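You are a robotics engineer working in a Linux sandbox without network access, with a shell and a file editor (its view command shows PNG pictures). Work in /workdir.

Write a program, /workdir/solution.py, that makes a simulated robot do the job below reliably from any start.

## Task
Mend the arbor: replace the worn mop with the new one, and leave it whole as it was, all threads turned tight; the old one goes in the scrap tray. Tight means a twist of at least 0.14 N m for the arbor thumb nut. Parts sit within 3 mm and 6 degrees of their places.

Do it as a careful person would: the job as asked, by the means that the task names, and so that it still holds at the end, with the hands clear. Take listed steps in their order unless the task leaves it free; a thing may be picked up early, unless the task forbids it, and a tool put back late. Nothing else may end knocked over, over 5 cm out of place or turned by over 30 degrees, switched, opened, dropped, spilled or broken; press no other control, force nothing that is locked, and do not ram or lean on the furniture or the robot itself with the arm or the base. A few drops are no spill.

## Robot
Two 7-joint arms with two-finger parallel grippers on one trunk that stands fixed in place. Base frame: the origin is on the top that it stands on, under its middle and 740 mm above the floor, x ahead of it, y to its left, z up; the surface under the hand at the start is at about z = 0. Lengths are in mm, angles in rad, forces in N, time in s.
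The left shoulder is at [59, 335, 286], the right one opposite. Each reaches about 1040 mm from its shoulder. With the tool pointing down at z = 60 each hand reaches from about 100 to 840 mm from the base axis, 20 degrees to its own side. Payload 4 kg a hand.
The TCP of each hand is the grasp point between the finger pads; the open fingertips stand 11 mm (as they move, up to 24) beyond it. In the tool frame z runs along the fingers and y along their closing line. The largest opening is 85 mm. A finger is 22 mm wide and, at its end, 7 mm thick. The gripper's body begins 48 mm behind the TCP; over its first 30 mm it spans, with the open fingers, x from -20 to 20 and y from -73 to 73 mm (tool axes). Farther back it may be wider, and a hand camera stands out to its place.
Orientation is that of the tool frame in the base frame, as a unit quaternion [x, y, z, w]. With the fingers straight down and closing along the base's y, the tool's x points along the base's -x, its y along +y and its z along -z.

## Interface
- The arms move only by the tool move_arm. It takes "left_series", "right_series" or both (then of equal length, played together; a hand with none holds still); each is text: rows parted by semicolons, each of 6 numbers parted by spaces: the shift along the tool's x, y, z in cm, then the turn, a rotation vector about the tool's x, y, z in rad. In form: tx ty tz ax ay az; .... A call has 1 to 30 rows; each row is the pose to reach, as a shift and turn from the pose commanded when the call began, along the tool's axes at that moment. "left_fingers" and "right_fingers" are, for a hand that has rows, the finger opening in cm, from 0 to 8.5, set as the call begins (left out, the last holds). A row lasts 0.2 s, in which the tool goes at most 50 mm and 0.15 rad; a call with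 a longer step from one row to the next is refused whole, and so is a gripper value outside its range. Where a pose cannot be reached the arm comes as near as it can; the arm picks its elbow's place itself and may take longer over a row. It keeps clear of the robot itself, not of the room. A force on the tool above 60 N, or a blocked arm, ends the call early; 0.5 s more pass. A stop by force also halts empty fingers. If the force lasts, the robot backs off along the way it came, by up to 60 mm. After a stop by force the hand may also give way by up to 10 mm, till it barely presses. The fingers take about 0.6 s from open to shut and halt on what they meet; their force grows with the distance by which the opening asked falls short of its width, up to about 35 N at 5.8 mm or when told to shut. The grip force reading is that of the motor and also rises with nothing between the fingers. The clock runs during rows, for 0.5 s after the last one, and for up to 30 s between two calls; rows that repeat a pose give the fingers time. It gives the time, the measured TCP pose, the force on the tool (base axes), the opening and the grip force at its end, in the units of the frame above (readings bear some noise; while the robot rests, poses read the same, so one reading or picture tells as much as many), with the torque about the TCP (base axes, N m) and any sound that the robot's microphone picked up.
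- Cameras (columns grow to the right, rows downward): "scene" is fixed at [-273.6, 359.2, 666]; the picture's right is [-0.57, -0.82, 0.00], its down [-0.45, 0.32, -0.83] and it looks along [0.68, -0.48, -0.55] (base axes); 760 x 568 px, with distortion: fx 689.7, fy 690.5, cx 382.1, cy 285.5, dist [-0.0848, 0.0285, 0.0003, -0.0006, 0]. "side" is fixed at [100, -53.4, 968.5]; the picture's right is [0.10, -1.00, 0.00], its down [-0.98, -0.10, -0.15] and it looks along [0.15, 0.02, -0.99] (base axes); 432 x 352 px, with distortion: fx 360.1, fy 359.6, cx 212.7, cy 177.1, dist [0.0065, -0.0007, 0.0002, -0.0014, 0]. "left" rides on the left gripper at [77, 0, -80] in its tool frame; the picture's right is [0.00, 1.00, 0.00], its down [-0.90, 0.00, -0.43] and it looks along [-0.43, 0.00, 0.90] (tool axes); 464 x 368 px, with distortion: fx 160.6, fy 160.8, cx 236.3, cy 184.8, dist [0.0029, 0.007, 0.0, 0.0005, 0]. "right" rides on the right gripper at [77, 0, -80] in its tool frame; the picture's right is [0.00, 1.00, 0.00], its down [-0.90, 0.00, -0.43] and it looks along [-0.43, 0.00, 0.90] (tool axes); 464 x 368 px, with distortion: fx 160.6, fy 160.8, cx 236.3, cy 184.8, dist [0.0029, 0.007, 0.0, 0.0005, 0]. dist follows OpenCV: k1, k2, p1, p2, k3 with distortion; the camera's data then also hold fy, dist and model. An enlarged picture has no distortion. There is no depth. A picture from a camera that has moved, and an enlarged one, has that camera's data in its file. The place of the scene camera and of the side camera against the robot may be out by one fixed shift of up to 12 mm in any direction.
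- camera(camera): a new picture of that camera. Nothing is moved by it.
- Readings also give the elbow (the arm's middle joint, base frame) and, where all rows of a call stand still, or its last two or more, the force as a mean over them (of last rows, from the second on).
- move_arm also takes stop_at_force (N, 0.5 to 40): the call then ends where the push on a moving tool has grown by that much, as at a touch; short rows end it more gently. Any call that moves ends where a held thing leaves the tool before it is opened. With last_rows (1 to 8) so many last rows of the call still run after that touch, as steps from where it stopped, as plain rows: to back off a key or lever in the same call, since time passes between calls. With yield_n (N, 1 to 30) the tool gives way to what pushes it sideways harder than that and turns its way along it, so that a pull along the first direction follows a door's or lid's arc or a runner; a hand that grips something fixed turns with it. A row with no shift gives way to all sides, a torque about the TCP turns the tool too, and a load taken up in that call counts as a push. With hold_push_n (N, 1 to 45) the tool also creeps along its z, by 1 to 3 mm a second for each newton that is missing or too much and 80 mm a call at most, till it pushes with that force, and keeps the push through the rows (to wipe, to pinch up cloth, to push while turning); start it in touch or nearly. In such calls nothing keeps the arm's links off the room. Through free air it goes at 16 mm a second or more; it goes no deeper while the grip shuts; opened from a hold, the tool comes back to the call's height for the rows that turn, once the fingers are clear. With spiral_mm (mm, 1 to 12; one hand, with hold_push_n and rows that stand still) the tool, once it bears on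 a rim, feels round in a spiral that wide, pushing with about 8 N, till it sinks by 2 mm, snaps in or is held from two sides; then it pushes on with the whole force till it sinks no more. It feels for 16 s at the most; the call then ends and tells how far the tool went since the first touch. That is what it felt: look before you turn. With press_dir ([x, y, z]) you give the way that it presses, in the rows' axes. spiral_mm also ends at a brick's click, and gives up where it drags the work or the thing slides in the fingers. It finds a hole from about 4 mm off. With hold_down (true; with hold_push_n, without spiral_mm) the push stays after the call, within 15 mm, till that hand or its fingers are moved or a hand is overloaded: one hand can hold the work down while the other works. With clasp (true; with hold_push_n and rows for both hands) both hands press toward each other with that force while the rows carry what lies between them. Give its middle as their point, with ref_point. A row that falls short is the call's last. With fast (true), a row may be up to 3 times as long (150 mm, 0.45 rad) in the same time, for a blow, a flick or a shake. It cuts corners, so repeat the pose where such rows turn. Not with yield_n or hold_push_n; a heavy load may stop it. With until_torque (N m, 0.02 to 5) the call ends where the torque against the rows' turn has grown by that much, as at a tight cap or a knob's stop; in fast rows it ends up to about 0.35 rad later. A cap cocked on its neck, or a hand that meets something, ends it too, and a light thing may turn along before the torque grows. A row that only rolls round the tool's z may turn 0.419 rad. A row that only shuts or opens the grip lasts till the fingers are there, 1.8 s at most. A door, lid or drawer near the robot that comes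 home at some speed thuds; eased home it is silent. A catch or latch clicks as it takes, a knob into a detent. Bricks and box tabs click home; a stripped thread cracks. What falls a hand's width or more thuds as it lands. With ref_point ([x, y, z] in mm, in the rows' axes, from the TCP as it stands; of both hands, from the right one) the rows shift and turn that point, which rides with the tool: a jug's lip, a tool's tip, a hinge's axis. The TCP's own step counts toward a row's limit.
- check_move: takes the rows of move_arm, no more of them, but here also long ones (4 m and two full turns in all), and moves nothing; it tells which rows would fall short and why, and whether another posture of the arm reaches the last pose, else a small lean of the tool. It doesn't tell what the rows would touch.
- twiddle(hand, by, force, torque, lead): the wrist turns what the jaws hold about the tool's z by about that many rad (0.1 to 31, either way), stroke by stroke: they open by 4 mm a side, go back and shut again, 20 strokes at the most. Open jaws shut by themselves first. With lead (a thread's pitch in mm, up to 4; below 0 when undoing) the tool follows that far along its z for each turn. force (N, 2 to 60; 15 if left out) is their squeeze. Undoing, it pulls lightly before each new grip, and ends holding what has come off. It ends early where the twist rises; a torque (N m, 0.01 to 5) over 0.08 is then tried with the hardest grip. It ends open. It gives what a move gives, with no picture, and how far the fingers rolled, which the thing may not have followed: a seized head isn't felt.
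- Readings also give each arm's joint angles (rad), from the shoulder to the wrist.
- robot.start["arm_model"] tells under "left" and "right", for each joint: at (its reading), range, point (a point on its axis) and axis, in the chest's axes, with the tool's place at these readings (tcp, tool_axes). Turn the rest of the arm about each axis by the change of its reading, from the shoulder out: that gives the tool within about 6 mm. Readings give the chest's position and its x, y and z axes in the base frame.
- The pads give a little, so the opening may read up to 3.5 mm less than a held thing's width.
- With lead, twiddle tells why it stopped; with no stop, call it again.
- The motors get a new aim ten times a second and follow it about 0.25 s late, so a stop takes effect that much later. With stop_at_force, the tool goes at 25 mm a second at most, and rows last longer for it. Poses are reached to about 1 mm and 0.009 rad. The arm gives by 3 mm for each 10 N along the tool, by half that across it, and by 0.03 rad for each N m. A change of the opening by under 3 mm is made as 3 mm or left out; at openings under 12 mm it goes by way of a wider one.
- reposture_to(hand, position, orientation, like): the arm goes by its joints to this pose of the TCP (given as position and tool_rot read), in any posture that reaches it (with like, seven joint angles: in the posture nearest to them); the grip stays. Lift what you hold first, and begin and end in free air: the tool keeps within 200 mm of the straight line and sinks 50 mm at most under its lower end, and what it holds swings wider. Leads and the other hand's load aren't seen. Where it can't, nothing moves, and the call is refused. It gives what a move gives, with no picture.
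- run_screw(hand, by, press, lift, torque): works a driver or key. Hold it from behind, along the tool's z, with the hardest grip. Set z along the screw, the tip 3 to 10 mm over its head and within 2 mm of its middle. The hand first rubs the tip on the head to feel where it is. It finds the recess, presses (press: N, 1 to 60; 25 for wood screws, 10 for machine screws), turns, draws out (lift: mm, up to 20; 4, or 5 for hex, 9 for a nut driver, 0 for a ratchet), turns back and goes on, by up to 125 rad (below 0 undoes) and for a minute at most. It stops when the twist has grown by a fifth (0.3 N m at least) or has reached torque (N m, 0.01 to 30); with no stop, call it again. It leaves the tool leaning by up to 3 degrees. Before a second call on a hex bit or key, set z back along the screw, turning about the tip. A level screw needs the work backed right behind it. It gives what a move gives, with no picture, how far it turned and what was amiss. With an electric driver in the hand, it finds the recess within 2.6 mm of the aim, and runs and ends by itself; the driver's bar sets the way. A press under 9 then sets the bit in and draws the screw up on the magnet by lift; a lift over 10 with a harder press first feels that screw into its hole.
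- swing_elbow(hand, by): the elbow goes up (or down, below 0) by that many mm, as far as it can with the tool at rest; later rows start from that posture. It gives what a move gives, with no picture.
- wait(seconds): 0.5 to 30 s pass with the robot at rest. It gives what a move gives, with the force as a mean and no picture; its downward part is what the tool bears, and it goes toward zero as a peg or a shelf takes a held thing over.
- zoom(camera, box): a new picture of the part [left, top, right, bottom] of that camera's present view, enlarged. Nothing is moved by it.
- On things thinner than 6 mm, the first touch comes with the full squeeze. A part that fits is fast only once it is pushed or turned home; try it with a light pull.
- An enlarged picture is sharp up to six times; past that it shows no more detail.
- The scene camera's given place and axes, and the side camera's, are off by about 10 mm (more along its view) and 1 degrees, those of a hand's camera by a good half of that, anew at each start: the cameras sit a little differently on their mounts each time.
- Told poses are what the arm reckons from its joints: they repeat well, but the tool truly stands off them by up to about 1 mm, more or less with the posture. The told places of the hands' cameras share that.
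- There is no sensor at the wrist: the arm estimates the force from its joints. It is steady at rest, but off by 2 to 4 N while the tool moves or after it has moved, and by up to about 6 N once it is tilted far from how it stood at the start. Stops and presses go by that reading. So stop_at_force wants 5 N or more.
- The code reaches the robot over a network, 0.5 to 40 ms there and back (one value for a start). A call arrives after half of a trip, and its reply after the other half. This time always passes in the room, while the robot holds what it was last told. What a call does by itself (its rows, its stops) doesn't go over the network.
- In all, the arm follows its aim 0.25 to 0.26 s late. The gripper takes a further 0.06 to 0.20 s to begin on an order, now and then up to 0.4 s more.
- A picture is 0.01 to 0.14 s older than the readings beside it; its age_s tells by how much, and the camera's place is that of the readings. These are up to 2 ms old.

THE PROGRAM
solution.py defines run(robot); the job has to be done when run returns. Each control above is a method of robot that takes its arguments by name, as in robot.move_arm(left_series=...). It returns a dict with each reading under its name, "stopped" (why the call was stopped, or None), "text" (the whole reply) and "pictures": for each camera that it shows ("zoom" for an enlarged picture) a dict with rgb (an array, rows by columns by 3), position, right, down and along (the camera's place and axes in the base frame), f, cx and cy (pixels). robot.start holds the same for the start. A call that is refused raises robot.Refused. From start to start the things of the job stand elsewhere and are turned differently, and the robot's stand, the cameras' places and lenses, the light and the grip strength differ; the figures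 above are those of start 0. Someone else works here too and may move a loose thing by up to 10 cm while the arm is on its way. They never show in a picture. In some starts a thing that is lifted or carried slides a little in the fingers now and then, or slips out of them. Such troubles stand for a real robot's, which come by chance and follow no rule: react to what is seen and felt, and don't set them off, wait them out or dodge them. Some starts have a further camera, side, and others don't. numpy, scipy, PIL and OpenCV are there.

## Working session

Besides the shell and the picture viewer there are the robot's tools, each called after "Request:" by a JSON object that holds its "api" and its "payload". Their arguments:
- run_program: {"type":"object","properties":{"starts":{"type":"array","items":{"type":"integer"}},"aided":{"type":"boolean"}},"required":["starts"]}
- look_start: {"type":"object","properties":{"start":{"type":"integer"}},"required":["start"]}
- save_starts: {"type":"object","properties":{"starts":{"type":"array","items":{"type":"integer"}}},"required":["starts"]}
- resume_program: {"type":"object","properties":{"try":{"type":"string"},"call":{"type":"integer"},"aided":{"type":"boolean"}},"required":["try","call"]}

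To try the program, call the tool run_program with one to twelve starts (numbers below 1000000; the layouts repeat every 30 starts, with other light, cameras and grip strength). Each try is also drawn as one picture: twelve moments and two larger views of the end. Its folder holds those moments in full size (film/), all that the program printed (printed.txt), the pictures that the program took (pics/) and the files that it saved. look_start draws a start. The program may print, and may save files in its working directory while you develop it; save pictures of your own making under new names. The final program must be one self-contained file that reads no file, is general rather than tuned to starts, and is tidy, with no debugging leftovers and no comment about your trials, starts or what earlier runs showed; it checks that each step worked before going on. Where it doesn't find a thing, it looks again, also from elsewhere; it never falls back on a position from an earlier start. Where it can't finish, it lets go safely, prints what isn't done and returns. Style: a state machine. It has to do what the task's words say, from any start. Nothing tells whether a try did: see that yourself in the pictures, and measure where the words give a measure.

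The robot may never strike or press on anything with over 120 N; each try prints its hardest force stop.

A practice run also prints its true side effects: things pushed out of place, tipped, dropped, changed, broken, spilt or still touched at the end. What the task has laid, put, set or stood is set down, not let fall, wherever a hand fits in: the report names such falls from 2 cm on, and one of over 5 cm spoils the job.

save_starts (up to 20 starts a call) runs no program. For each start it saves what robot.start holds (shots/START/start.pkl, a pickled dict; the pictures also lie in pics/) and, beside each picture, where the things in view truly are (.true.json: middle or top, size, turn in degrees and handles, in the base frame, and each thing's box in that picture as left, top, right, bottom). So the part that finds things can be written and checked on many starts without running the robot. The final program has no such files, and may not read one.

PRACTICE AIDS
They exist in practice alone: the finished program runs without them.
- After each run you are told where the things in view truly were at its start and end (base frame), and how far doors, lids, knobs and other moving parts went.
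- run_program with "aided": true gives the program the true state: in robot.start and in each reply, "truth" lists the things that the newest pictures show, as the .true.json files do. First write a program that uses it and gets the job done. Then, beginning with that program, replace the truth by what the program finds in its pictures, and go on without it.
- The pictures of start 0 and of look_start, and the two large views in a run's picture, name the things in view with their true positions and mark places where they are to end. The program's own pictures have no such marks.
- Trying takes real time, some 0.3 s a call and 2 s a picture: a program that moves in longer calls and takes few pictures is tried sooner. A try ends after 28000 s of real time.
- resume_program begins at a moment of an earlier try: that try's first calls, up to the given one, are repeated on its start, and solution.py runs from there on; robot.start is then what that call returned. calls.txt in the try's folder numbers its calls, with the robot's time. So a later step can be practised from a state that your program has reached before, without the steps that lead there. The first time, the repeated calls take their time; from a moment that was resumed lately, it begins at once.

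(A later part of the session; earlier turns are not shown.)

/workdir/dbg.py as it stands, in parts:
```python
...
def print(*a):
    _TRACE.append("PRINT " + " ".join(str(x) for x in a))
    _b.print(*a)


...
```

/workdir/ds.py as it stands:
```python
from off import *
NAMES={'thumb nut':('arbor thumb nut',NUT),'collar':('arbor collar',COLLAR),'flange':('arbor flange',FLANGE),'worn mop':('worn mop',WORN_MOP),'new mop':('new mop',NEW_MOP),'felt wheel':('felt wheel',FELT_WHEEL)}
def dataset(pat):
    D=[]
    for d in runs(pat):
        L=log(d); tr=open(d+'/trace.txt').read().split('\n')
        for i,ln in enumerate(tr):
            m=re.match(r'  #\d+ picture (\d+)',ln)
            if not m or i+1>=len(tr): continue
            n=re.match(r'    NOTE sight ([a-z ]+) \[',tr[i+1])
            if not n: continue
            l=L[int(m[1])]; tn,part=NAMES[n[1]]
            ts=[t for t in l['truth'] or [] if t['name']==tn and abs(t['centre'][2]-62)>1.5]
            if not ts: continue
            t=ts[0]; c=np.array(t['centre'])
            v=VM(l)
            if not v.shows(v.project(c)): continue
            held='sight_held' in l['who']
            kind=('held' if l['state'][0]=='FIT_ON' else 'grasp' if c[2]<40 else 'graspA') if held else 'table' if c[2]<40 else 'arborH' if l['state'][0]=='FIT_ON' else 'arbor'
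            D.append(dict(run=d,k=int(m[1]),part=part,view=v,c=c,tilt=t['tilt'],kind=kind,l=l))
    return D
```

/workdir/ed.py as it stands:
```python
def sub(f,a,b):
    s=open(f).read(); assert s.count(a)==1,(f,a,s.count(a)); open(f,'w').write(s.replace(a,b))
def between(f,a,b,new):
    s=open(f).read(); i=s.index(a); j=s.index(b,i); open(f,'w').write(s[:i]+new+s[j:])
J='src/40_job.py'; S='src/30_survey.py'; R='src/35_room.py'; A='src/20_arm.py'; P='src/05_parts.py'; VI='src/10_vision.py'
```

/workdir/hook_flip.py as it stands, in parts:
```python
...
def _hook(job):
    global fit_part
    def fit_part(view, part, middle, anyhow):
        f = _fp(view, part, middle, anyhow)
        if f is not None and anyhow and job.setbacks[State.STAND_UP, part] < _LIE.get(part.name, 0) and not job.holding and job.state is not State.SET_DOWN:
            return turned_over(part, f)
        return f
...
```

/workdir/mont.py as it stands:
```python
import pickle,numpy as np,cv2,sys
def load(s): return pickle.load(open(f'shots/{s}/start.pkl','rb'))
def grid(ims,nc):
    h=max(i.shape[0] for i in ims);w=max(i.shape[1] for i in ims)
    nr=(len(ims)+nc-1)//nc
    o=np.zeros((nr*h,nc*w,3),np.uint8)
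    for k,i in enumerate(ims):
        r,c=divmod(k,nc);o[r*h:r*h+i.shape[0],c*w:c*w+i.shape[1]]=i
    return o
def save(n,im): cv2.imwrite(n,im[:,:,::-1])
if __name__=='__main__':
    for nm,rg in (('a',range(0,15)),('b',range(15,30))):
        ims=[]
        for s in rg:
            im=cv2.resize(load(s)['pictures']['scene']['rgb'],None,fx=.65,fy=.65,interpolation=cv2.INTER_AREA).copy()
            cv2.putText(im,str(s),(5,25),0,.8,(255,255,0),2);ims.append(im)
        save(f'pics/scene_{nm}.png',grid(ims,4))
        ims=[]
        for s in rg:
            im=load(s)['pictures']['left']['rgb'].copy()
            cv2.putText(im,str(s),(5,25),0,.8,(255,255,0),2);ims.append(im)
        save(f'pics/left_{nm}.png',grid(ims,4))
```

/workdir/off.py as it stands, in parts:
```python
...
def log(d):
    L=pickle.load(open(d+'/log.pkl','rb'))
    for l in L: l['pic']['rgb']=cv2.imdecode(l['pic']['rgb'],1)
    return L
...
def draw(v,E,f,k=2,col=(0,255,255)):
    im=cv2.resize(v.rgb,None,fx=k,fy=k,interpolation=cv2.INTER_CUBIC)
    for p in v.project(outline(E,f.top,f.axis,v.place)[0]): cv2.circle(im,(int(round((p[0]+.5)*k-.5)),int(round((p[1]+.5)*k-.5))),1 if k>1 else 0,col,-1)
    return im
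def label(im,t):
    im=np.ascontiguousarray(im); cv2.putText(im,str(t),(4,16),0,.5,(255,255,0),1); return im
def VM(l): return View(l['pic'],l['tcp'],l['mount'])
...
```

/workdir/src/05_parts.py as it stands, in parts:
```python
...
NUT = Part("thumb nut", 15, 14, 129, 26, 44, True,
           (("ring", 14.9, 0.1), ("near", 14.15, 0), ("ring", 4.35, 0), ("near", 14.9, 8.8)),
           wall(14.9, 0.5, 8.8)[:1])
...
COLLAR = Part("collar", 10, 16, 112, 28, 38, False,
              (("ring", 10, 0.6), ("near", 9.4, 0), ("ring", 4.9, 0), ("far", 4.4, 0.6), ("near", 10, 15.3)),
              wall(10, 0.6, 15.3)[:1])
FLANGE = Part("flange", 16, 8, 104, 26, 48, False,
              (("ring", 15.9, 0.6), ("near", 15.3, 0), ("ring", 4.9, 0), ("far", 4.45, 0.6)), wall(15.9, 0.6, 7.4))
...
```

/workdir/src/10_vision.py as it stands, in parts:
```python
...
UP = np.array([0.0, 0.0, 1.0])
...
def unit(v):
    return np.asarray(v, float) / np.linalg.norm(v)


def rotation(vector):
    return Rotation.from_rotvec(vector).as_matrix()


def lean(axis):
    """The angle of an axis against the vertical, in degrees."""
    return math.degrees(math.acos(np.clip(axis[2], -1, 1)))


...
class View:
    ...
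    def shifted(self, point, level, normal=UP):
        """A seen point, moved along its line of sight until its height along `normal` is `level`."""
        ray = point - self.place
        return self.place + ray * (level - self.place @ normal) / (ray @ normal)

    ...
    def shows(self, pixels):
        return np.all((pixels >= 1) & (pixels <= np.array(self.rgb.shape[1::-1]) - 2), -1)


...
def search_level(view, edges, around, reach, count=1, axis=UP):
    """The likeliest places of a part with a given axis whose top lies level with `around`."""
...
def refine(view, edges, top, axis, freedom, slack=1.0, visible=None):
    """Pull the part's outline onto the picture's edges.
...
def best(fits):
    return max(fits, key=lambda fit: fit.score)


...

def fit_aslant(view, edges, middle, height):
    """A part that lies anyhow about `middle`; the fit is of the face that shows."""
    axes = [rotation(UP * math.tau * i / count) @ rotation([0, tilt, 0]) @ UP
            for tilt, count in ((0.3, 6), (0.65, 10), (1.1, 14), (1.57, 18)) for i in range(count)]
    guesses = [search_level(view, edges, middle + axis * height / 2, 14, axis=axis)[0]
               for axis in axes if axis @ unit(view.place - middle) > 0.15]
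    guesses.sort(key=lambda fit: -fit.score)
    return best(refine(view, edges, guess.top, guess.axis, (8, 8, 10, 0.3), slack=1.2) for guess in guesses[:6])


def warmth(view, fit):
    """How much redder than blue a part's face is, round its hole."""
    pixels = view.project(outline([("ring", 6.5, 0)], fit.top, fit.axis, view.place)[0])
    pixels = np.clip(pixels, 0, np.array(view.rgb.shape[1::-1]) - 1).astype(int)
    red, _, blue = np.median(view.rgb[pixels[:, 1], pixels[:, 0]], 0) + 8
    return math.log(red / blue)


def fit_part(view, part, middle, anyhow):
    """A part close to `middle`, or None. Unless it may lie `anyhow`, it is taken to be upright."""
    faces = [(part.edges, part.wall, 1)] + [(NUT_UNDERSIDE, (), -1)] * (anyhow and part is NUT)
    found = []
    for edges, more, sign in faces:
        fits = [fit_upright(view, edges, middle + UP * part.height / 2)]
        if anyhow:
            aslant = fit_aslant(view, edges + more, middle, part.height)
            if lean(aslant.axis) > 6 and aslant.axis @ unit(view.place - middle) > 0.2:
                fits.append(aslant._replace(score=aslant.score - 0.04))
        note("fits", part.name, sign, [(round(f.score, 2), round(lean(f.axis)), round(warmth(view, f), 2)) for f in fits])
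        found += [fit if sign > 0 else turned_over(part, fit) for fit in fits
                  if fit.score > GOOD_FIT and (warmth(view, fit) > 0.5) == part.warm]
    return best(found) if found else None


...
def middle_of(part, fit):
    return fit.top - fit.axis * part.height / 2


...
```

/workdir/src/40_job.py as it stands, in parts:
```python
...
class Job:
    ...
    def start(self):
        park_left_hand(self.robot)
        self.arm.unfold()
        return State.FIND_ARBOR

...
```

View /workdir/runs/020_start4/film.png

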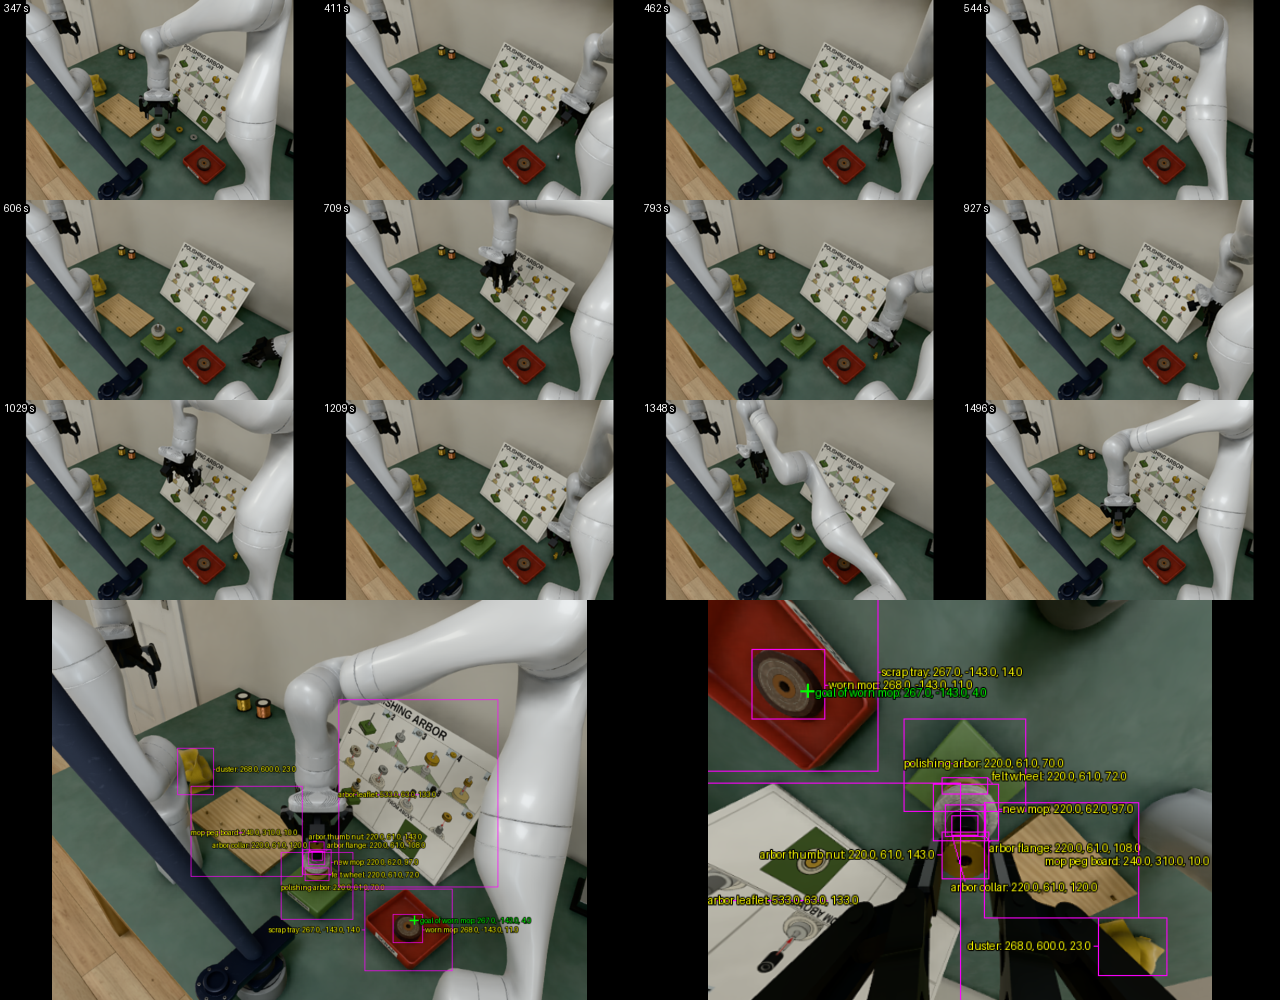

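```bash
cd /workdir; cat > solution.py <<'E'
def run(robot):
    s=robot.start
    print({k:s[k] for k in ("right_position","right_elbow","right_joint angles","right_tool_rot")})
    print(s["text"])
    robot.camera(camera="scene")
E
python - <<'E'
from PIL import Image
import glob
ims=[Image.open(f'/workdir/shots/{i}/pics/000_scene.png').resize((380,284)) for i in range(12)]
W=Image.new('RGB',(380*4,284*3))
for i,im in enumerate(ims): W.paste(im,(380*(i%4),284*(i//4)))
W.save('/workdir/pics/scenes12.png')
E
```

```text
(no output)
```

Request:
{"api": "resume_program", "payload": {"try": "020_start4", "call": 313}}

```text
start 4: the program ran to its end; ended at 583 s after 1 calls; force stops 0; side effects: pa collar is still touched; pressed on wallx- with the arm or base; picture: runs/021_start4/film.png
truly, at the start (base frame, mm): polishing arbor middle [220.0, 61.0, 70.0], turned -91.0 degrees; felt wheel middle [220.0, 61.0, 72.0], turned -91.0 degrees; new mop middle [298.0, 247.0, 17.0], turned 78.0 degrees; arbor flange middle [220.0, 61.0, 108.0], turned -91.0 degrees; arbor collar middle [220.0, 61.0, 120.0], turned -91.0 degrees; arbor thumb nut middle [220.0, 61.0, 136.0], turned -91.0 degrees; worn mop middle [220.0, 61.0, 97.0], turned -91.0 degrees; scrap top [267.0, -143.0, 4.0], turned -99.0 degrees; arbor leaflet middle [533.0, 63.0, 133.0], turned -101.0 degrees; scrap tray middle [267.0, -143.0, 14.0], turned -99.0 degrees; copper wire spool middle [625.0, 675.0, 24.0], turned 90.0 degrees; duster middle [268.0, 600.0, 23.0], its own corners [[304.0, 623.0, 1.0], [247.0, 682.0, 1.0], [290.0, 688.0, 28.0], [219.0, 519.0, 1.0]], 18% lying open; mop peg board middle [240.0, 310.0, 10.0], turned -90.0 degrees; brass wire spool middle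 [610.0, 760.0, 24.0], turned 90.0 degrees
truly, at the end (base frame, mm): polishing arbor middle [220.0, 61.0, 70.0], turned -91.0 degrees; arbor flange middle [220.0, 61.0, 62.0], turned -91.0 degrees; felt wheel middle [220.0, 61.0, 72.0], turned -91.0 degrees; brass spacer middle [220.0, 61.0, 84.0], turned -91.0 degrees; new mop middle [219.0, 62.0, 97.0], turned 121.0 degrees; arbor flange middle [220.0, 61.0, 108.0], turned 22.0 degrees; arbor collar middle [319.0, -314.0, 128.0], turned 3.0 degrees; arbor thumb nut middle [342.0, 41.0, 7.0], turned -86.0 degrees; worn mop middle [268.0, -143.0, 11.0], turned -135.0 degrees; scrap top [267.0, -143.0, 4.0], turned -99.0 degrees; scrap tray middle [267.0, -143.0, 14.0], turned -99.0 degrees; duster middle [268.0, 600.0, 23.0], its own corners [[304.0, 623.0, 1.0], [247.0, 682.0, 1.0], [290.0, 688.0, 28.0], [219.0, 519.0, 1.0]], 18% lying open; stamping block middle [600.0, -420.0, 15.0], turned -82.0 degrees; rawhide mallet middle [507.0, -602.0, 19.0], turned -78.0 degrees; mop peg board middle [240.0, 310.0, 10.0], turned -90.0 degrees
{'right_position': [320.7, -334.2, 134.7], 'right_elbow': [129.0, -671.9, 522.1], 'right_joint angles': [-1.349, 0.988, -0.874, 2.056, -0.131, 1.0, 2.243], 'right_tool_rot': [0.6, 0.634, 0.336, -0.355]}
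time: 582.9
left_position: [199.4, 639.5, 290.0]
left_tool_rot: [-0.444, 0.896, -0.002, 0.002]
left_wrist_force: [-0.3, 0.3, -1.2]
left_moment: [-0.25, 0.05, 0.25]
left_finger_gap: 85.3
left_finger_force: 0.2
left_joint angles: [-2.124, 0.283, -1.21, 1.782, 0.271, 1.265, 3.067]
left_elbow: [-7.1, 420.0, 692.0]
right_position: [320.7, -334.2, 134.7]
right_tool_rot: [0.6, 0.634, 0.336, -0.355]
right_wrist_force: [0.9, 2.7, -2.4]
right_moment: [0.12, 0.02, -0.26]
right_finger_gap: 20.2
right_finger_force: 35.9
right_joint angles: [-1.349, 0.988, -0.874, 2.056, -0.131, 1.0, 2.243]
right_elbow: [129.0, -671.9, 522.1]
right joints allow a turn about the tool's z of: [6.283, -2.269]
the right upper arm leant on something, up to 170 N
chest position: [0.1, -0.2, 286.1]
chest axes: [[1.0, 0.0, 0.0], [0.0, 1.0, 0.0], [0.0, 0.0, 1.0]]
hardest press of base, trunk or arm so far: 169 N
stops so far: 1
stopped in row 16 (right hand): the arm was blocked (upper arm on something outside); the commanded pose is now the measured one
```

View /workdir/pics/scenes12.png

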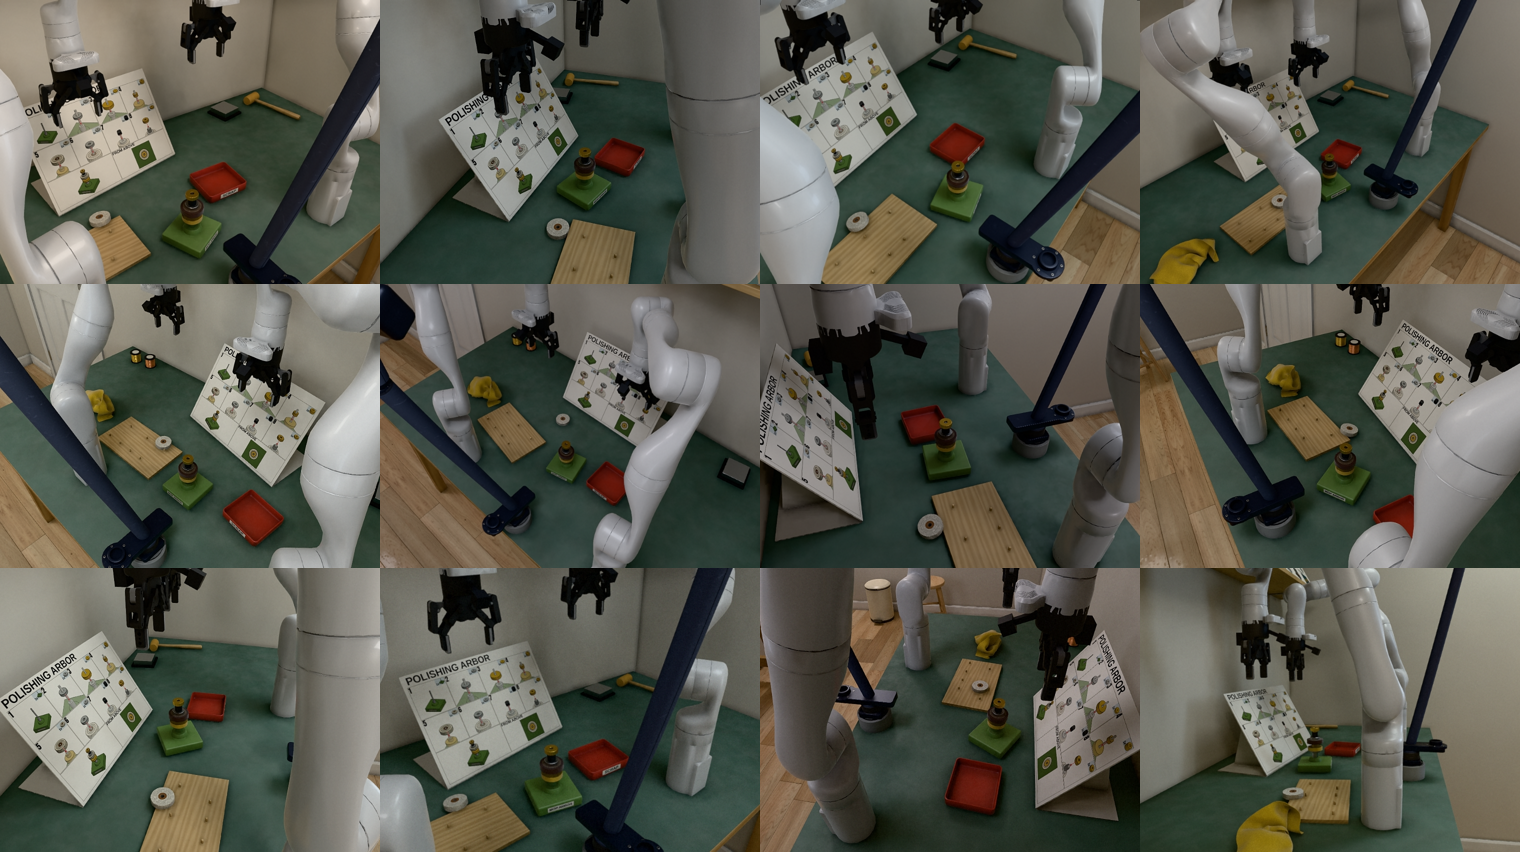

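```bash
cd /workdir; sed -n '284,345p' runs/020_start4/trace.txt | cut -c1-250; cat showlog.py
```

```text
  #384 t727.2 move {'stop_at_force': 5} [402.8, -236.3, 22.7] yaw -71.8 lean 60.1 F [1.6, 0.6, 1.5] Mz -0.08 gap 29.5 36.0 j7 2.101 STOP stopped in row 18 (right hand): the force on the tool changed by as much as was asked; the commanded pose now  ['
  #385 t728.1 grip {'right_fingers': 4.4} [402.8, -236.3, 22.6] yaw -71.8 lean 60.1 F [1.7, 0.7, 1.0] Mz -0.09 gap 43.6 0.0 j7 2.101  ['hardest press of base, trunk or arm so far: 169 N', 'stops so far: 2'] [('nut', [389.0, -218.0, 15.0], -162.0, 90)
MOVED arbor thumb nut [389.0, -218.0, 15.0] -> [385.0, -220.0, 15.0] tilt 90
  #386 t729.6 move  [413.8, -269.6, 43.4] yaw -71.7 lean 60.1 F [-0.5, 1.0, 0.1] Mz -0.42 gap 43.6 0.0 j7 2.107  ['hardest press of base, trunk or arm so far: 169 N', 'stops so far: 2'] 
  #387 t731.1 move  [413.3, -269.6, 200.2] yaw -71.8 lean 60.0 F [1.0, 0.4, 0.0] Mz -0.16 gap 43.6 0.0 j7 1.969  ['hardest press of base, trunk or arm so far: 169 N', 'stops so far: 2'] 
PRINT thumb nut: laid down to stand it upright
STATE LOCATE thumb nut after 387
  #388 t735.0 move {'right_fingers': 4.4} [396.3, -216.2, 200.0] yaw -5.6 lean 0.1 F [2.3, -0.9, -1.0] Mz -0.05 gap 43.6 0.1 j7 2.142  ['hardest press of base, trunk or arm so far: 169 N', 'stops so far: 2'] 
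  #389 t740.9 move {'stop_at_force': 12, 'right_fingers': 4.4} [395.9, -215.6, 68.8] yaw -5.7 lean 0.2 F [0.3, -0.9, -0.1] Mz 0.02 gap 43.6 0.0 j7 1.871  ['hardest press of base, trunk or arm so far: 169 N', 'stops so far: 2'] 
  #390 t741.8 move {'right_fingers': 4.4} [396.0, -215.6, 69.2] yaw -5.7 lean 0.2 F [0.3, -1.0, -0.2] Mz 0.02 gap 43.6 0.1 j7 1.871  ['hardest press of base, trunk or arm so far: 169 N', 'stops so far: 2'] 
  #391 picture 28 [194, 167, 278, 233]
    NOTE fits thumb nut 1 [(0.35, 0, 1.57), (0.41, 44, 1.58)]
    NOTE fits thumb nut -1 [(0.32, 0, 1.51), (0.32, 40, 1.45)]
    NOTE sight thumb nut [ 396. -216.    7.] None
  #392 t744.4 move  [395.1, -215.5, 200.4] yaw -5.6 lean 0.3 F [0.1, 0.0, -0.9] Mz -0.09 gap 43.6 0.1 j7 2.145  ['hardest press of base, trunk or arm so far: 169 N', 'stops so far: 2'] 
  #393 t746.3 move {'right_fingers': 4.4} [395.3, -216.0, 199.9] yaw -50.4 lean 0.1 F [2.9, -1.1, 0.8] Mz -0.06 gap 43.6 0.1 j7 1.527  ['hardest press of base, trunk or arm so far: 169 N', 'stops so far: 2'] 
  #394 t752.2 move {'stop_at_force': 12, 'right_fingers': 4.4} [395.9, -216.4, 68.9] yaw -50.4 lean 0.1 F [0.5, -1.3, -2.3] Mz -0.06 gap 43.6 0.0 j7 1.258  ['hardest press of base, trunk or arm so far: 169 N', 'stops so far: 2'] 
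  #395 t753.1 move {'right_fingers': 4.4} [395.9, -216.4, 68.8] yaw -50.4 lean 0.1 F [0.3, -1.1, -2.1] Mz -0.05 gap 43.6 0.0 j7 1.258  ['hardest press of base, trunk or arm so far: 169 N', 'stops so far: 2'] 
  #396 picture 29 [195, 167, 278, 233]
    NOTE fits thumb nut 1 [(0.43, 0, 1.89), (0.49, 26, 2.28)]
    NOTE fits thumb nut -1 [(0.45, 0, 1.91), (0.4, 16, 2.21)]
    NOTE sight thumb nut [ 396. -216.    7.] None
PRINT thumb nut: not where it was
STATE SEARCH thumb nut after 396
  #397 t755.5 move  [395.7, -215.7, 200.4] yaw -50.3 lean 0.3 F [3.8, -1.2, 0.5] Mz -0.09 gap 43.6 0.1 j7 1.532  ['hardest press of base, trunk or arm so far: 169 N', 'stops so far: 2'] 
  #398 t757.6 move {'right_fingers': 8.5} [299.2, 30.1, 299.6] yaw 0.1 lean 0.3 F [1.1, -1.6, -0.7] Mz -0.02 gap 85.3 0.1 j7 1.703  ['hardest press of base, trunk or arm so far: 169 N', 'stops so far: 2'] 
  #399 t758.5 move {'right_fingers': 8.5} [299.5, 29.7, 299.7] yaw -0.0 lean 0.4 F [1.2, -1.7, -0.6] Mz -0.03 gap 85.3 0.1 j7 1.703  ['hardest press of base, trunk or arm so far: 169 N', 'stops so far: 2'] 
  #400 picture 30 [0, 0, 260, 210]
  #401 picture 31 [204, 0, 464, 210]
    NOTE blot [ 384.22 -222.22   18.  ] 120.33
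  #402 t760.7 move {'right_fingers': 4.4} [383.5, -222.9, 199.5] yaw -5.7 lean 0.0 F [3.3, -0.8, -0.9] Mz -0.11 gap 44.3 0.1 j7 2.131  ['hardest press of base, trunk or arm so far: 169 N', 'stops so far: 2'] 
  #403 t766.4 move {'stop_at_force': 12, 'right_fingers': 4.4} [383.9, -222.1, 72.4] yaw -5.7 lean 0.1 F [0.9, 0.3, 0.4] Mz -0.02 gap 44.3 0.0 j7 1.848  ['hardest press of base, trunk or arm so far: 169 N', 'stops so far: 2'] 
  #404 t767.3 move {'right_fingers': 4.4} [384.3, -222.0, 72.9] yaw -5.7 lean 0.2 F [1.0, 0.1, 0.4] Mz -0.02 gap 44.3 0.1 j7 1.85  ['hardest press of base, trunk or arm so far: 169 N', 'stops so far: 2'] 
  #405 picture 32 [194, 167, 278, 233]
    NOTE fits thumb nut 1 [(0.27, 0, 1.04), (0.39, 64, 1.43)]
    NOTE fits thumb nut -1 [(0.33, 0, 0.97), (0.35, 67, 1.86)]
    NOTE sight thumb nut [ 384.22 -222.22   11.  ] None
  #406 t769.6 move  [384.4, -222.1, 200.2] yaw -5.7 lean 0.2 F [0.7, -2.2, -0.5] Mz -0.13 gap 44.3 0.1 j7 2.121  ['hardest press of base, trunk or arm so far: 169 N', 'stops so far: 2'] 
  #407 t771.5 move {'right_fingers': 4.4} [384.5, -222.5, 200.4] yaw -51.0 lean 0.3 F [0.9, -1.7, -1.4] Mz -0.16 gap 44.3 0.1 j7 1.511  ['hardest press of base, trunk or arm so far: 169 N', 'stops so far: 2'] 
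  #408 t777.2 move {'stop_at_force': 12, 'right_fingers': 4.4} [384.5, -222.0, 72.7] yaw -51.0 lean 0.3 F [1.8, -0.5, -0.3] Mz -0.08 gap 44.3 0.0 j7 1.23  ['hardest press of base, trunk or arm so far: 169 N', 'stops so far: 2'] 
  #409 t778.1 move {'right_fingers': 4.4} [384.5, -222.0, 72.7] yaw -51.0 lean 0.3 F [1.7, -0.6, -0.3] Mz -0.08 gap 44.3 0.0 j7 1.229  ['hardest press of base, trunk or arm so far: 169 N', 'stops so far: 2'] 
  #410 picture 33 [194, 167, 278, 233]
    NOTE fits thumb nut 1 [(0.43, 0, 2.1), (0.46, 11, 2.27)]
    NOTE fits thumb nut -1 [(0.4, 0, 2.03), (0.42, 32, 2.19)]
    NOTE sight thumb nut [ 384.22 -222.22   11.  ] None
    NOTE blot [ 264.96 -138.15   18.  ] -14.07
  #411 t780.4 move  [384.3, -222.5, 200.0] yaw -51.0 lean 0.3 F [1.5, -0.3, 0.1] Mz -0.02 gap 44.3 0.0 j7 1.515  ['hardest press of base, trunk or arm so far: 169 N', 'stops so far: 2'] 
  #412 t783.1 move {'right_fingers': 8.5} [379.1, 190.1, 300.5] yaw -0.0 lean 0.0 F [0.9, -1.3, -0.9] Mz -0.15 gap 85.0 0.1 j7 1.833  ['hardest press of base, trunk or arm so far: 169 N', 'stops so far: 2'] 
  #413 t784.0 move {'right_fingers': 8.5} [380.6, 189.9, 300.5] yaw -0.0 lean 0.1 F [0.4, -0.1, -0.4] Mz -0.08 gap 85.0 0.1 j7 1.834  ['hardest press of base, trunk or arm so far: 169 N', 'stops so far: 2'] 
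  #414 picture 34 [0, 0, 260, 210]
  #415 picture 35 [204, 0, 464, 210]
    NOTE blot [ 386.06 -218.65   18.  ] 119.88
  #416 t786.9 move {'right_fingers': 4.4} [385.4, -219.6, 200.3] yaw -5.3 lean 0.1 F [0.6, 0.2, -0.8] Mz -0.08 gap 43.9 0.0 j7 2.089  ['hardest press of base, trunk or arm so far: 169 N', 'stops so far: 2'] 
  #417 t792.5 move {'stop_at_force': 12, 'right_fingers': 4.4} [385.9, -218.3, 72.5] yaw -5.3 lean 0.2 F [1.0, -0.8, 0.3] Mz -0.03 gap 43.9 0.0 j7 1.82  ['hardest press of base, trunk or arm so far: 169 N', 'stops so far: 2'] 
  #418 t793.5 move {'right_fingers': 4.4} [386.0, -218.5, 72.8] yaw -5.3 lean 0.2 F [1.1, -0.8, 0.2] Mz -0.03 gap 43.9 0.1 j7 1.82  ['hardest press of base, trunk or arm so far: 169 N', 'stops so far: 2'] 
  #419 picture 36 [194, 167, 278, 233]
    NOTE fits thumb nut 1 [(0.27, 0, 1.0), (0.39, 46, 1.54)]
    NOTE fits thumb nut -1 [(0.32, 0, 1.03), (0.34, 65, 1.89)]
    NOTE sight thumb nut [ 386.06 -218.65   11.  ] None
  #420 t795.9 move  [385.7, -218.7, 200.3] yaw -5.3 lean 0.1 F [1.5, -1.4, 0.3] Mz -0.19 gap 43.9 0.1 j7 2.094  ['hardest press of base, trunk or arm so far: 169 N', 'stops so far: 2'] 
  #421 t797.8 move {'right_fingers': 4.4} [386.1, -219.2, 200.5] yaw -50.8 lean 0.2 F [2.1, 0.1, -1.2] Mz -0.08 gap 43.9 0.0 j7 1.484  ['hardest press of base, trunk or arm so far: 169 N', 'stops so far: 2'] 
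  #422 t803.5 move {'stop_at_force': 12, 'right_fingers': 4.4} [386.2, -218.3, 72.6] yaw -50.3 lean 0.1 F [1.7, -0.9, 0.0] Mz -0.18 gap 43.9 0.0 j7 1.21  ['hardest press of base, trunk or arm so far: 169 N', 'stops so far: 2'] 
import pickle,sys,cv2,numpy as np
from mont import grid,save
L=pickle.load(open(sys.argv[1]+'/log.pkl','rb'))
idx=eval(sys.argv[2]) if len(sys.argv)>2 else range(len(L))
W=int(sys.argv[3]) if len(sys.argv)>3 else 464
ims=[]
for i in idx:
    if i>=len(L): break
    im=L[i]['pic']['rgb']; im=cv2.resize(im,(W,int(W*im.shape[0]/im.shape[1])),interpolation=cv2.INTER_AREA).copy()
    cv2.putText(im,f"{i} {L[i]['tag']}",(5,20),0,.6,(255,255,0),2); ims.append(im)
save('pics/log.png',grid(ims,max(1,1900//W)))
```

```bash
cd /workdir; cat mont.py; cat > sl.py <<'E'
"""python sl.py RUN 'indices' [W] : pictures of a run's log"""
import pickle,sys,cv2,numpy as np
from mont import grid,save
L=pickle.load(open('runs/'+sys.argv[1]+'/log.pkl','rb'))
idx=eval(sys.argv[2]); W=int(sys.argv[3]) if len(sys.argv)>3 else 380
ims=[]
for i in idx:
    im=cv2.imdecode(L[i]['pic']['rgb'],1); im=cv2.resize(im,(W,int(W*0.79)),interpolation=cv2.INTER_AREA).copy()
    cv2.putText(im,f"{i} #{L[i]['n']} {L[i]['state'][0]}",(5,20),0,.6,(255,255,0),2); ims.append(im)
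save('pics/log.png',grid(ims,max(1,1540//W)))
E
grep -n "sight thumb nut" runs/020_start4/trace.txt | tail -8 | cut -c1-200; grep -n "picture" runs/020_start4/trace.txt | tail -12;  grep "MOVED" runs/020_start4/trace.txt; python sl.py 020_start4 '[28,29,32,33]'; cat t15.py off.py
```

```text
import pickle,numpy as np,cv2,sys
def load(s): return pickle.load(open(f'shots/{s}/start.pkl','rb'))
def grid(ims,nc):
    h=max(i.shape[0] for i in ims);w=max(i.shape[1] for i in ims)
    nr=(len(ims)+nc-1)//nc
    o=np.zeros((nr*h,nc*w,3),np.uint8)
    for k,i in enumerate(ims):
        r,c=divmod(k,nc);o[r*h:r*h+i.shape[0],c*w:c*w+i.shape[1]]=i
    return o
def save(n,im): cv2.imwrite(n,im[:,:,::-1])
if __name__=='__main__':
    for nm,rg in (('a',range(0,15)),('b',range(15,30))):
        ims=[]
        for s in rg:
            im=cv2.resize(load(s)['pictures']['scene']['rgb'],None,fx=.65,fy=.65,interpolation=cv2.INTER_AREA).copy()
            cv2.putText(im,str(s),(5,25),0,.8,(255,255,0),2);ims.append(im)
        save(f'pics/scene_{nm}.png',grid(ims,4))
        ims=[]
        for s in rg:
            im=load(s)['pictures']['left']['rgb'].copy()
            cv2.putText(im,str(s),(5,25),0,.8,(255,255,0),2);ims.append(im)
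        save(f'pics/left_{nm}.png',grid(ims,4))
763:    NOTE sight thumb nut [ 384.06 -218.61   11.  ] None
771:    NOTE sight thumb nut [ 384.06 -218.61   11.  ] None
814:    NOTE sight thumb nut [ 386.05 -221.68   11.  ] None
822:    NOTE sight thumb nut [ 386.05 -221.68   11.  ] ([ 385.77 -223.15   19.72] [ 0.39 -0.92  0.  ] 0.54)
831:    NOTE sight thumb nut [ 383.36 -217.12   18.91] ([ 387.18 -226.43   17.96] [ 0.33 -0.94 -0.02] 0.70)
837:    NOTE sight thumb nut [ 384.72 -219.43   17.27] ([ 386.77 -226.63   17.85] [ 0.33 -0.94 -0.01] 0.70)
866:    NOTE sight thumb nut [ 324. -300.    7.] ([ 323.17 -301.67   15.5 ] [ 0. -0.  1.] 0.80)
887:    NOTE sight thumb nut [245.97  85.3  174.9 ] ([246.15  85.42 181.93] [-0. -0.  1.] 0.72)
760:  #715 picture 88 [193, 166, 277, 233]
768:  #720 picture 89 [194, 167, 278, 233]
805:  #751 picture 90 [0, 0, 260, 210]
806:  #752 picture 91 [204, 0, 464, 210]
811:  #756 picture 92 [194, 167, 278, 233]
819:  #761 picture 93 [194, 167, 278, 233]
828:  #767 picture 94 [195, 167, 278, 233]
834:  #769 picture 95 [194, 167, 277, 233]
863:  #789 picture 96 [195, 167, 278, 234]
879:  #799 picture 97 [198, 129, 275, 191]
882:  #800 picture 98 [198, 136, 275, 197]
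884:  #801 picture 99 [178, 186, 294, 278]
MOVED arbor thumb nut [389.0, -218.0, 15.0] -> [385.0, -220.0, 15.0] tilt 90
from ds import *
import time,off
N=[]
off.note=lambda *a:N.append(a[2:])
D=[e for e in dataset('016') if e['kind'] in('table','held')]
for e in [e for e in D+[e for e in dataset("015") if e["kind"] in ("table","held")][::3] if e["part"] is NUT and e["tilt"]<90]:
    N.clear(); t=time.time(); f=fit_part(e['view'],e['part'],e['c'],True)
    print(e['run'][-1],e['k'],e['part'].name,e['kind'],e['tilt'],'->',f and (round(lean(f.axis)),middle_of(e['part'],f)-e['c']),N,'%.1fs'%(time.time()-t))
l=log('runs/015_start6')
for k,x in enumerate(l):
    t=[t for t in x['truth'] or [] if t['name']=='arbor thumb nut' and t['tilt']>170 and t['centre'][2]<20]
    if t and 'sight' in x['who'] and 'sight_stack' not in x['who']:
        N.clear(); f=fit_part(VM(x),NUT,np.array(t[0]['centre'],float),True); print(k,f and (lean(f.axis),middle_of(NUT,f)-t[0]['centre']),N)
import pickle,glob,sys,re
from mont import grid,save
for f in sorted(glob.glob('src/*.py')): exec(open(f).read())
np.set_printoptions(precision=2,suppress=True,linewidth=200,legacy='1.25')
def log(d):
    L=pickle.load(open(d+'/log.pkl','rb'))
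    for l in L: l['pic']['rgb']=cv2.imdecode(l['pic']['rgb'],1)
    return L
def runs(p): return sorted(glob.glob(f'runs/{p}_start*'),key=lambda d:int(d.split('start')[1]))
def V(l,mount=np.zeros(6)): return View(l['pic'],l['tcp'],mount)
def truth(L):
    T={}
    for l in L:
        for t in l['truth'] or []: T[t['name']]=t
    return T
def draw(v,E,f,k=2,col=(0,255,255)):
    im=cv2.resize(v.rgb,None,fx=k,fy=k,interpolation=cv2.INTER_CUBIC)
    for p in v.project(outline(E,f.top,f.axis,v.place)[0]): cv2.circle(im,(int(round((p[0]+.5)*k-.5)),int(round((p[1]+.5)*k-.5))),1 if k>1 else 0,col,-1)
    return im
def label(im,t):
    im=np.ascontiguousarray(im); cv2.putText(im,str(t),(4,16),0,.5,(255,255,0),1); return im
def VM(l): return View(l['pic'],l['tcp'],l['mount'])
def note(*a): pass
```

View /workdir/pics/log.png

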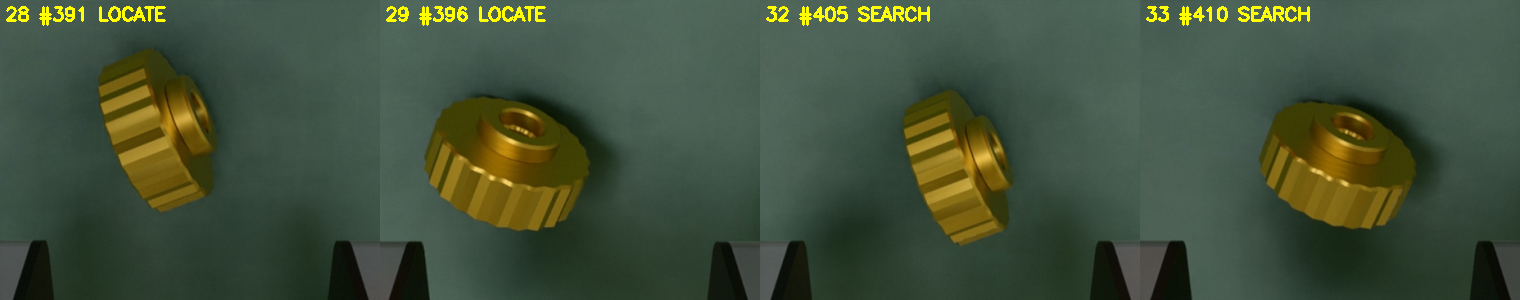

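```bash
cd /workdir; python - <<'E'
from ed import *
between(VI,'def fit_aslant','def warmth','''def resting_height(part, axis):
    """Of a part's middle over what it rests on."""
    return part.height / 2 * abs(axis[2]) + part.radius * np.linalg.norm(axis[:2])


def fit_aslant(view, part, edges, middle, ground):
    """A part that lies anyhow about `middle`, on the level `ground` if any; the fit is of the face that shows."""
    guesses = []
    for tilt, count in ((0.3, 6), (0.65, 10), (1.1, 14), (1.57, 30)):
        for axis in (rotation(UP * math.tau * i / count) @ rotation([0, tilt, 0]) @ UP for i in range(count)):
            if axis @ unit(view.place - middle) > 0.15:
                centre = middle if ground is None else view.shifted(middle, ground + resting_height(part, axis))
                guesses.append(search_level(view, edges, centre + axis * part.height / 2, 14, axis=axis)[0])
    guesses.sort(key=lambda fit: -fit.score)
    return best(refine(view, edges, guess.top, guess.axis, (8, 8, 10, 0.3), slack=1.2) for guess in guesses[:6])


''')
sub(VI,'def fit_part(view, part, middle, anyhow):','def fit_part(view, part, middle, anyhow, ground=None):')
sub(VI,'aslant = fit_aslant(view, edges + more, middle, part.height)','aslant = fit_aslant(view, part, edges + more, middle, ground)')
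E
cat > t17.py <<'E'
from off import *
import off,time
N=[]
off.note=lambda *a:N.append(a[2:])
L=log('runs/020_start4')
ims=[]
for k,x in enumerate(L):
    if 'sight_loose' not in x['who']: continue
    nm={'thumb nut':NUT,'collar':COLLAR,'flange':FLANGE}[x['state'][1]]
    t=[t for t in x['truth'] or [] if t['name'].endswith(nm.name) and t['tilt']>60 and t['centre'][2]<25]
    if not t or np.linalg.norm(np.array(t[0]['centre'])[:2]-x['tcp'][:2])>30: continue
    if 40<k<88: continue
    v=VM(x); c=np.array(t[0]['centre'],float)
    N.clear(); f=fit_part(v,nm,v.shifted(c,7)+[2,-2,0],True,0.0)
    print(k,nm.name,f and (round(lean(f.axis)),f.axis,middle_of(nm,f)-c),N)
    if f: ims.append(label(cv2.resize(draw(v,nm.edges+nm.wall,f,1),(300,237)),k))
save('pics/log.png',grid(ims,5))
E
python t17.py
```

```text
2 flange None [(1, [(0.18, 0, -0.03), (0.48, 89, -0.17)])]
3 flange (90, array([-0.31,  0.95,  0.01]), array([-0.37,  1.5 ,  2.13])) [(1, [(0.34, 0, -0.01), (0.7, 90, -0.25)])]
6 flange None [(1, [(0.19, 0, 0.03), (0.49, 89, -0.15)])]
7 flange (90, array([-0.31,  0.95,  0.  ]), array([-0.41,  1.2 ,  2.21])) [(1, [(0.24, 0, -0.06), (0.69, 90, -0.24)])]
8 flange (90, array([-0.31,  0.95,  0.01]), array([-0.12,  1.42,  2.1 ])) [(1, [(0.3, 0, -0.11), (0.67, 90, -0.21)])]
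9 flange (90, array([-0.31,  0.95,  0.01]), array([-0.16,  1.42,  2.15])) [(1, [(0.31, 0, -0.17), (0.69, 90, -0.23)])]
10 flange (0, array([-0.,  0.,  1.]), array([ 0.32, -0.03,  1.21])) [(1, [(0.89, 0, 0.1)])]
28 thumb nut (90, array([ 0.33, -0.94, -0.01]), array([-2.52,  1.34,  4.85])) [(1, [(0.36, 0, 1.54), (0.58, 90, 2.13)]), (-1, [(0.31, 0, 1.43), (0.61, 90, 0.82)])]
29 thumb nut (90, array([ 0.34, -0.94,  0.01]), array([-1.31,  1.66,  3.11])) [(1, [(0.44, 0, 1.89), (0.56, 91, 2.32)]), (-1, [(0.44, 0, 1.89), (0.68, 90, 1.81)])]
32 thumb nut (90, array([-0.33,  0.94,  0.  ]), array([-1.64, -2.79,  5.17])) [(1, [(0.26, 0, 1.58), (0.56, 90, 2.13)]), (-1, [(0.3, 0, 1.07), (0.61, 89, 0.43)])]
33 thumb nut (90, array([ 0.33, -0.94, -0.  ]), array([-1.3 ,  1.95,  3.15])) [(1, [(0.42, 0, 2.34), (0.57, 91, 2.17)]), (-1, [(0.43, 0, 2.03), (0.69, 90, 1.75)])]
36 thumb nut (91, array([ 0.31, -0.95, -0.01]), array([-4.05,  1.37,  5.97])) [(1, [(0.3, 0, 1.6), (0.57, 90, 2.08)]), (-1, [(0.34, 0, 1.49), (0.59, 89, 0.65)])]
37 thumb nut (90, array([ 0.33, -0.94,  0.  ]), array([-1.16,  1.69,  3.17])) [(1, [(0.41, 0, 2.14), (0.56, 91, 2.16)]), (-1, [(0.44, 0, 1.98), (0.7, 90, 1.84)])]
40 thumb nut (91, array([ 0.33, -0.95, -0.02]), array([-3.63,  1.14,  5.21])) [(1, [(0.26, 0, 1.46), (0.56, 90, 2.21)]), (-1, [(0.3, 0, 1.07), (0.59, 89, 0.66)])]
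88 thumb nut (91, array([ 0.32, -0.95, -0.01]), array([-3.35,  1.23,  5.09])) [(1, [(0.29, 0, 1.59), (0.57, 90, 2.07)]), (-1, [(0.32, 0, 1.08), (0.61, 89, 0.77)])]
89 thumb nut (90, array([ 0.33, -0.94,  0.  ]), array([-1.57,  1.83,  3.08])) [(1, [(0.42, 0, 2.15), (0.58, 91, 2.13)]), (-1, [(0.43, 0, 2.06), (0.7, 90, 1.79)])]
92 thumb nut (91, array([ 0.33, -0.95, -0.02]), array([-3.66,  0.92,  5.61])) [(1, [(0.29, 0, 1.4), (0.56, 90, 2.09)]), (-1, [(0.32, 0, 1.05), (0.6, 89, 0.56)])]
93 thumb nut (90, array([ 0.33, -0.94,  0.  ]), array([-1.27,  1.92,  3.06])) [(1, [(0.42, 0, 2.25), (0.56, 91, 2.09)]), (-1, [(0.43, 0, 1.95), (0.7, 90, 1.78)])]
94 thumb nut (91, array([ 0.33, -0.94, -0.01]), array([-0.14,  0.25,  2.92])) [(1, [(0.32, 0, 1.87), (0.7, 91, 1.63)]), (-1, [(0.33, 0, 2.09), (0.53, 91, 1.56)])]
95 thumb nut (91, array([ 0.33, -0.94, -0.01]), array([-0.53,  0.03,  2.84])) [(1, [(0.38, 0, 2.04), (0.7, 91, 1.7)]), (-1, [(0.36, 0, 1.88), (0.53, 92, 1.54)])]
```

```bash
cd /workdir; python - <<'E'
import json,numpy as np,glob
for s in range(30):
    T={}
    for f in glob.glob(f'shots/{s}/pics/*.true.json'):
        for t in json.load(open(f))['things']: T[t['name']]=t
    import pickle; st=pickle.load(open(f'shots/{s}/start.pkl','rb'))
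    m=np.array(T['new mop']['centre']) if 'new mop' in T else np.zeros(3)
    a=np.array(T['polishing arbor']['centre']); tr=np.array(T['scrap tray']['centre']) if 'scrap tray' in T else np.zeros(3)
    sh=np.array([59,-335])
    oth={k:T[k]['centre'][:2] for k in ('rawhide mallet','stamping block','duster') if k in T}
    print(s,'mop',m,round(np.linalg.norm(m[:2]-sh)),'arbor',a[:2],round(np.linalg.norm(a[:2]-sh)),'tray',tr[:2],round(np.linalg.norm(tr[:2]-sh)),oth)
E
grep -n "row's line\|fall short\|not reach" runs/020_start4/trace.txt | cut -c1-330 | head -8
```

```text
0 mop [380. 181.  13.] 608 arbor [203.  10.] 374 tray [ 319. -165.] 311 {}
1 mop [348. 184.   7.] 594 arbor [329.  33.] 456 tray [ 264. -138.] 284 {}
2 mop [349. 147.  16.] 563 arbor [199. -67.] 302 tray [ 316. -221.] 281 {'stamping block': [650.0, -570.0]}
3 mop [248. 250.  17.] 615 arbor [178.  76.] 428 tray [261. -92.] 316 {}
4 mop [298. 247.  17.] 629 arbor [220.  61.] 427 tray [ 267. -143.] 283 {'duster': [268.0, 600.0]}
5 mop [423. 179.   7.] 630 arbor [264.  17.] 407 tray [ 310. -150.] 312 {}
6 mop [335. 183.  12.] 587 arbor [246.  -4.] 380 tray [ 265. -163.] 268 {}
7 mop [330. 189.  13.] 590 arbor [208.  18.] 383 tray [ 270. -175.] 265 {}
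8 mop [347. 138.  17.] 554 arbor [367. -90.] 394 tray [ 317. -270.] 266 {}
9 mop [340. 169.  13.] 577 arbor [228. -32.] 347 tray [ 264. -214.] 238 {}
10 mop [304. 196.  17.] 585 arbor [362. -22.] 436 tray [ 319. -194.] 296 {}
11 mop [301. 250.  17.] 633 arbor [316. -27.] 401 tray [ 262. -248.] 221 {}
12 mop [253. 209.  17.] 578 arbor [196. -45.] 321 tray [ 263. -210.] 239 {}
13 mop [353. 116.  17.] 538 arbor [233. -59.] 326 tray [ 315. -206.] 287 {}
14 mop [342. 183.  12.] 590 arbor [287. -32.] 379 tray [ 268. -186.] 257 {'stamping block': [600.0, -520.0]}
15 mop [361. 248.  17.] 657 arbor [178. -46.] 313 tray [ 313. -236.] 273 {}
16 mop [255. 242.  17.] 609 arbor [214.  66.] 430 tray [ 260. -100.] 309 {}
17 mop [299. 331.  17.] 708 arbor [192.  78.] 434 tray [315. -89.] 355 {'duster': [318.0, 599.0]}
18 mop [306. 219.  17.] 607 arbor [374.  40.] 490 tray [ 315. -172.] 303 {}
19 mop [420. 169.   7.] 620 arbor [299.  29.] 436 tray [ 319. -157.] 315 {}
20 mop [367. 204.  15.] 621 arbor [242.   0.] 382 tray [ 315. -184.] 297 {}
21 mop [416. 265.   7.] 698 arbor [347.  73.] 499 tray [ 312. -137.] 321 {'duster': [318.0, 599.0]}
22 mop [393. 242.   7.] 667 arbor [246.  17.] 399 tray [ 318. -151.] 318 {}
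23 mop [410. 220.   7.] 657 arbor [263.  10.] 401 tray [ 313. -178.] 299 {}
24 mop [247. 331.  17.] 692 arbor [171. 115.] 464 tray [262. -76.] 329 {'duster': [268.0, 649.0]}
25 mop [372. 199.  14.] 619 arbor [240.  -4.] 377 tray [ 310. -150.] 312 {}
26 mop [331. 187.  14.] 589 arbor [330. -33.] 406 tray [ 260. -197.] 244 {}
27 mop [347. 141.  17.] 556 arbor [269. -83.] 328 tray [ 313. -259.] 265 {'stamping block': [650.0, -570.0]}
28 mop [405. 210.   7.] 646 arbor [327.   9.] 436 tray [ 315. -169.] 305 {'stamping block': [650.0, -470.0]}
29 mop [350. 210.  17.] 618 arbor [371.  31.] 481 tray [ 314. -189.] 294 {'duster': [318.0, 550.0]}
```

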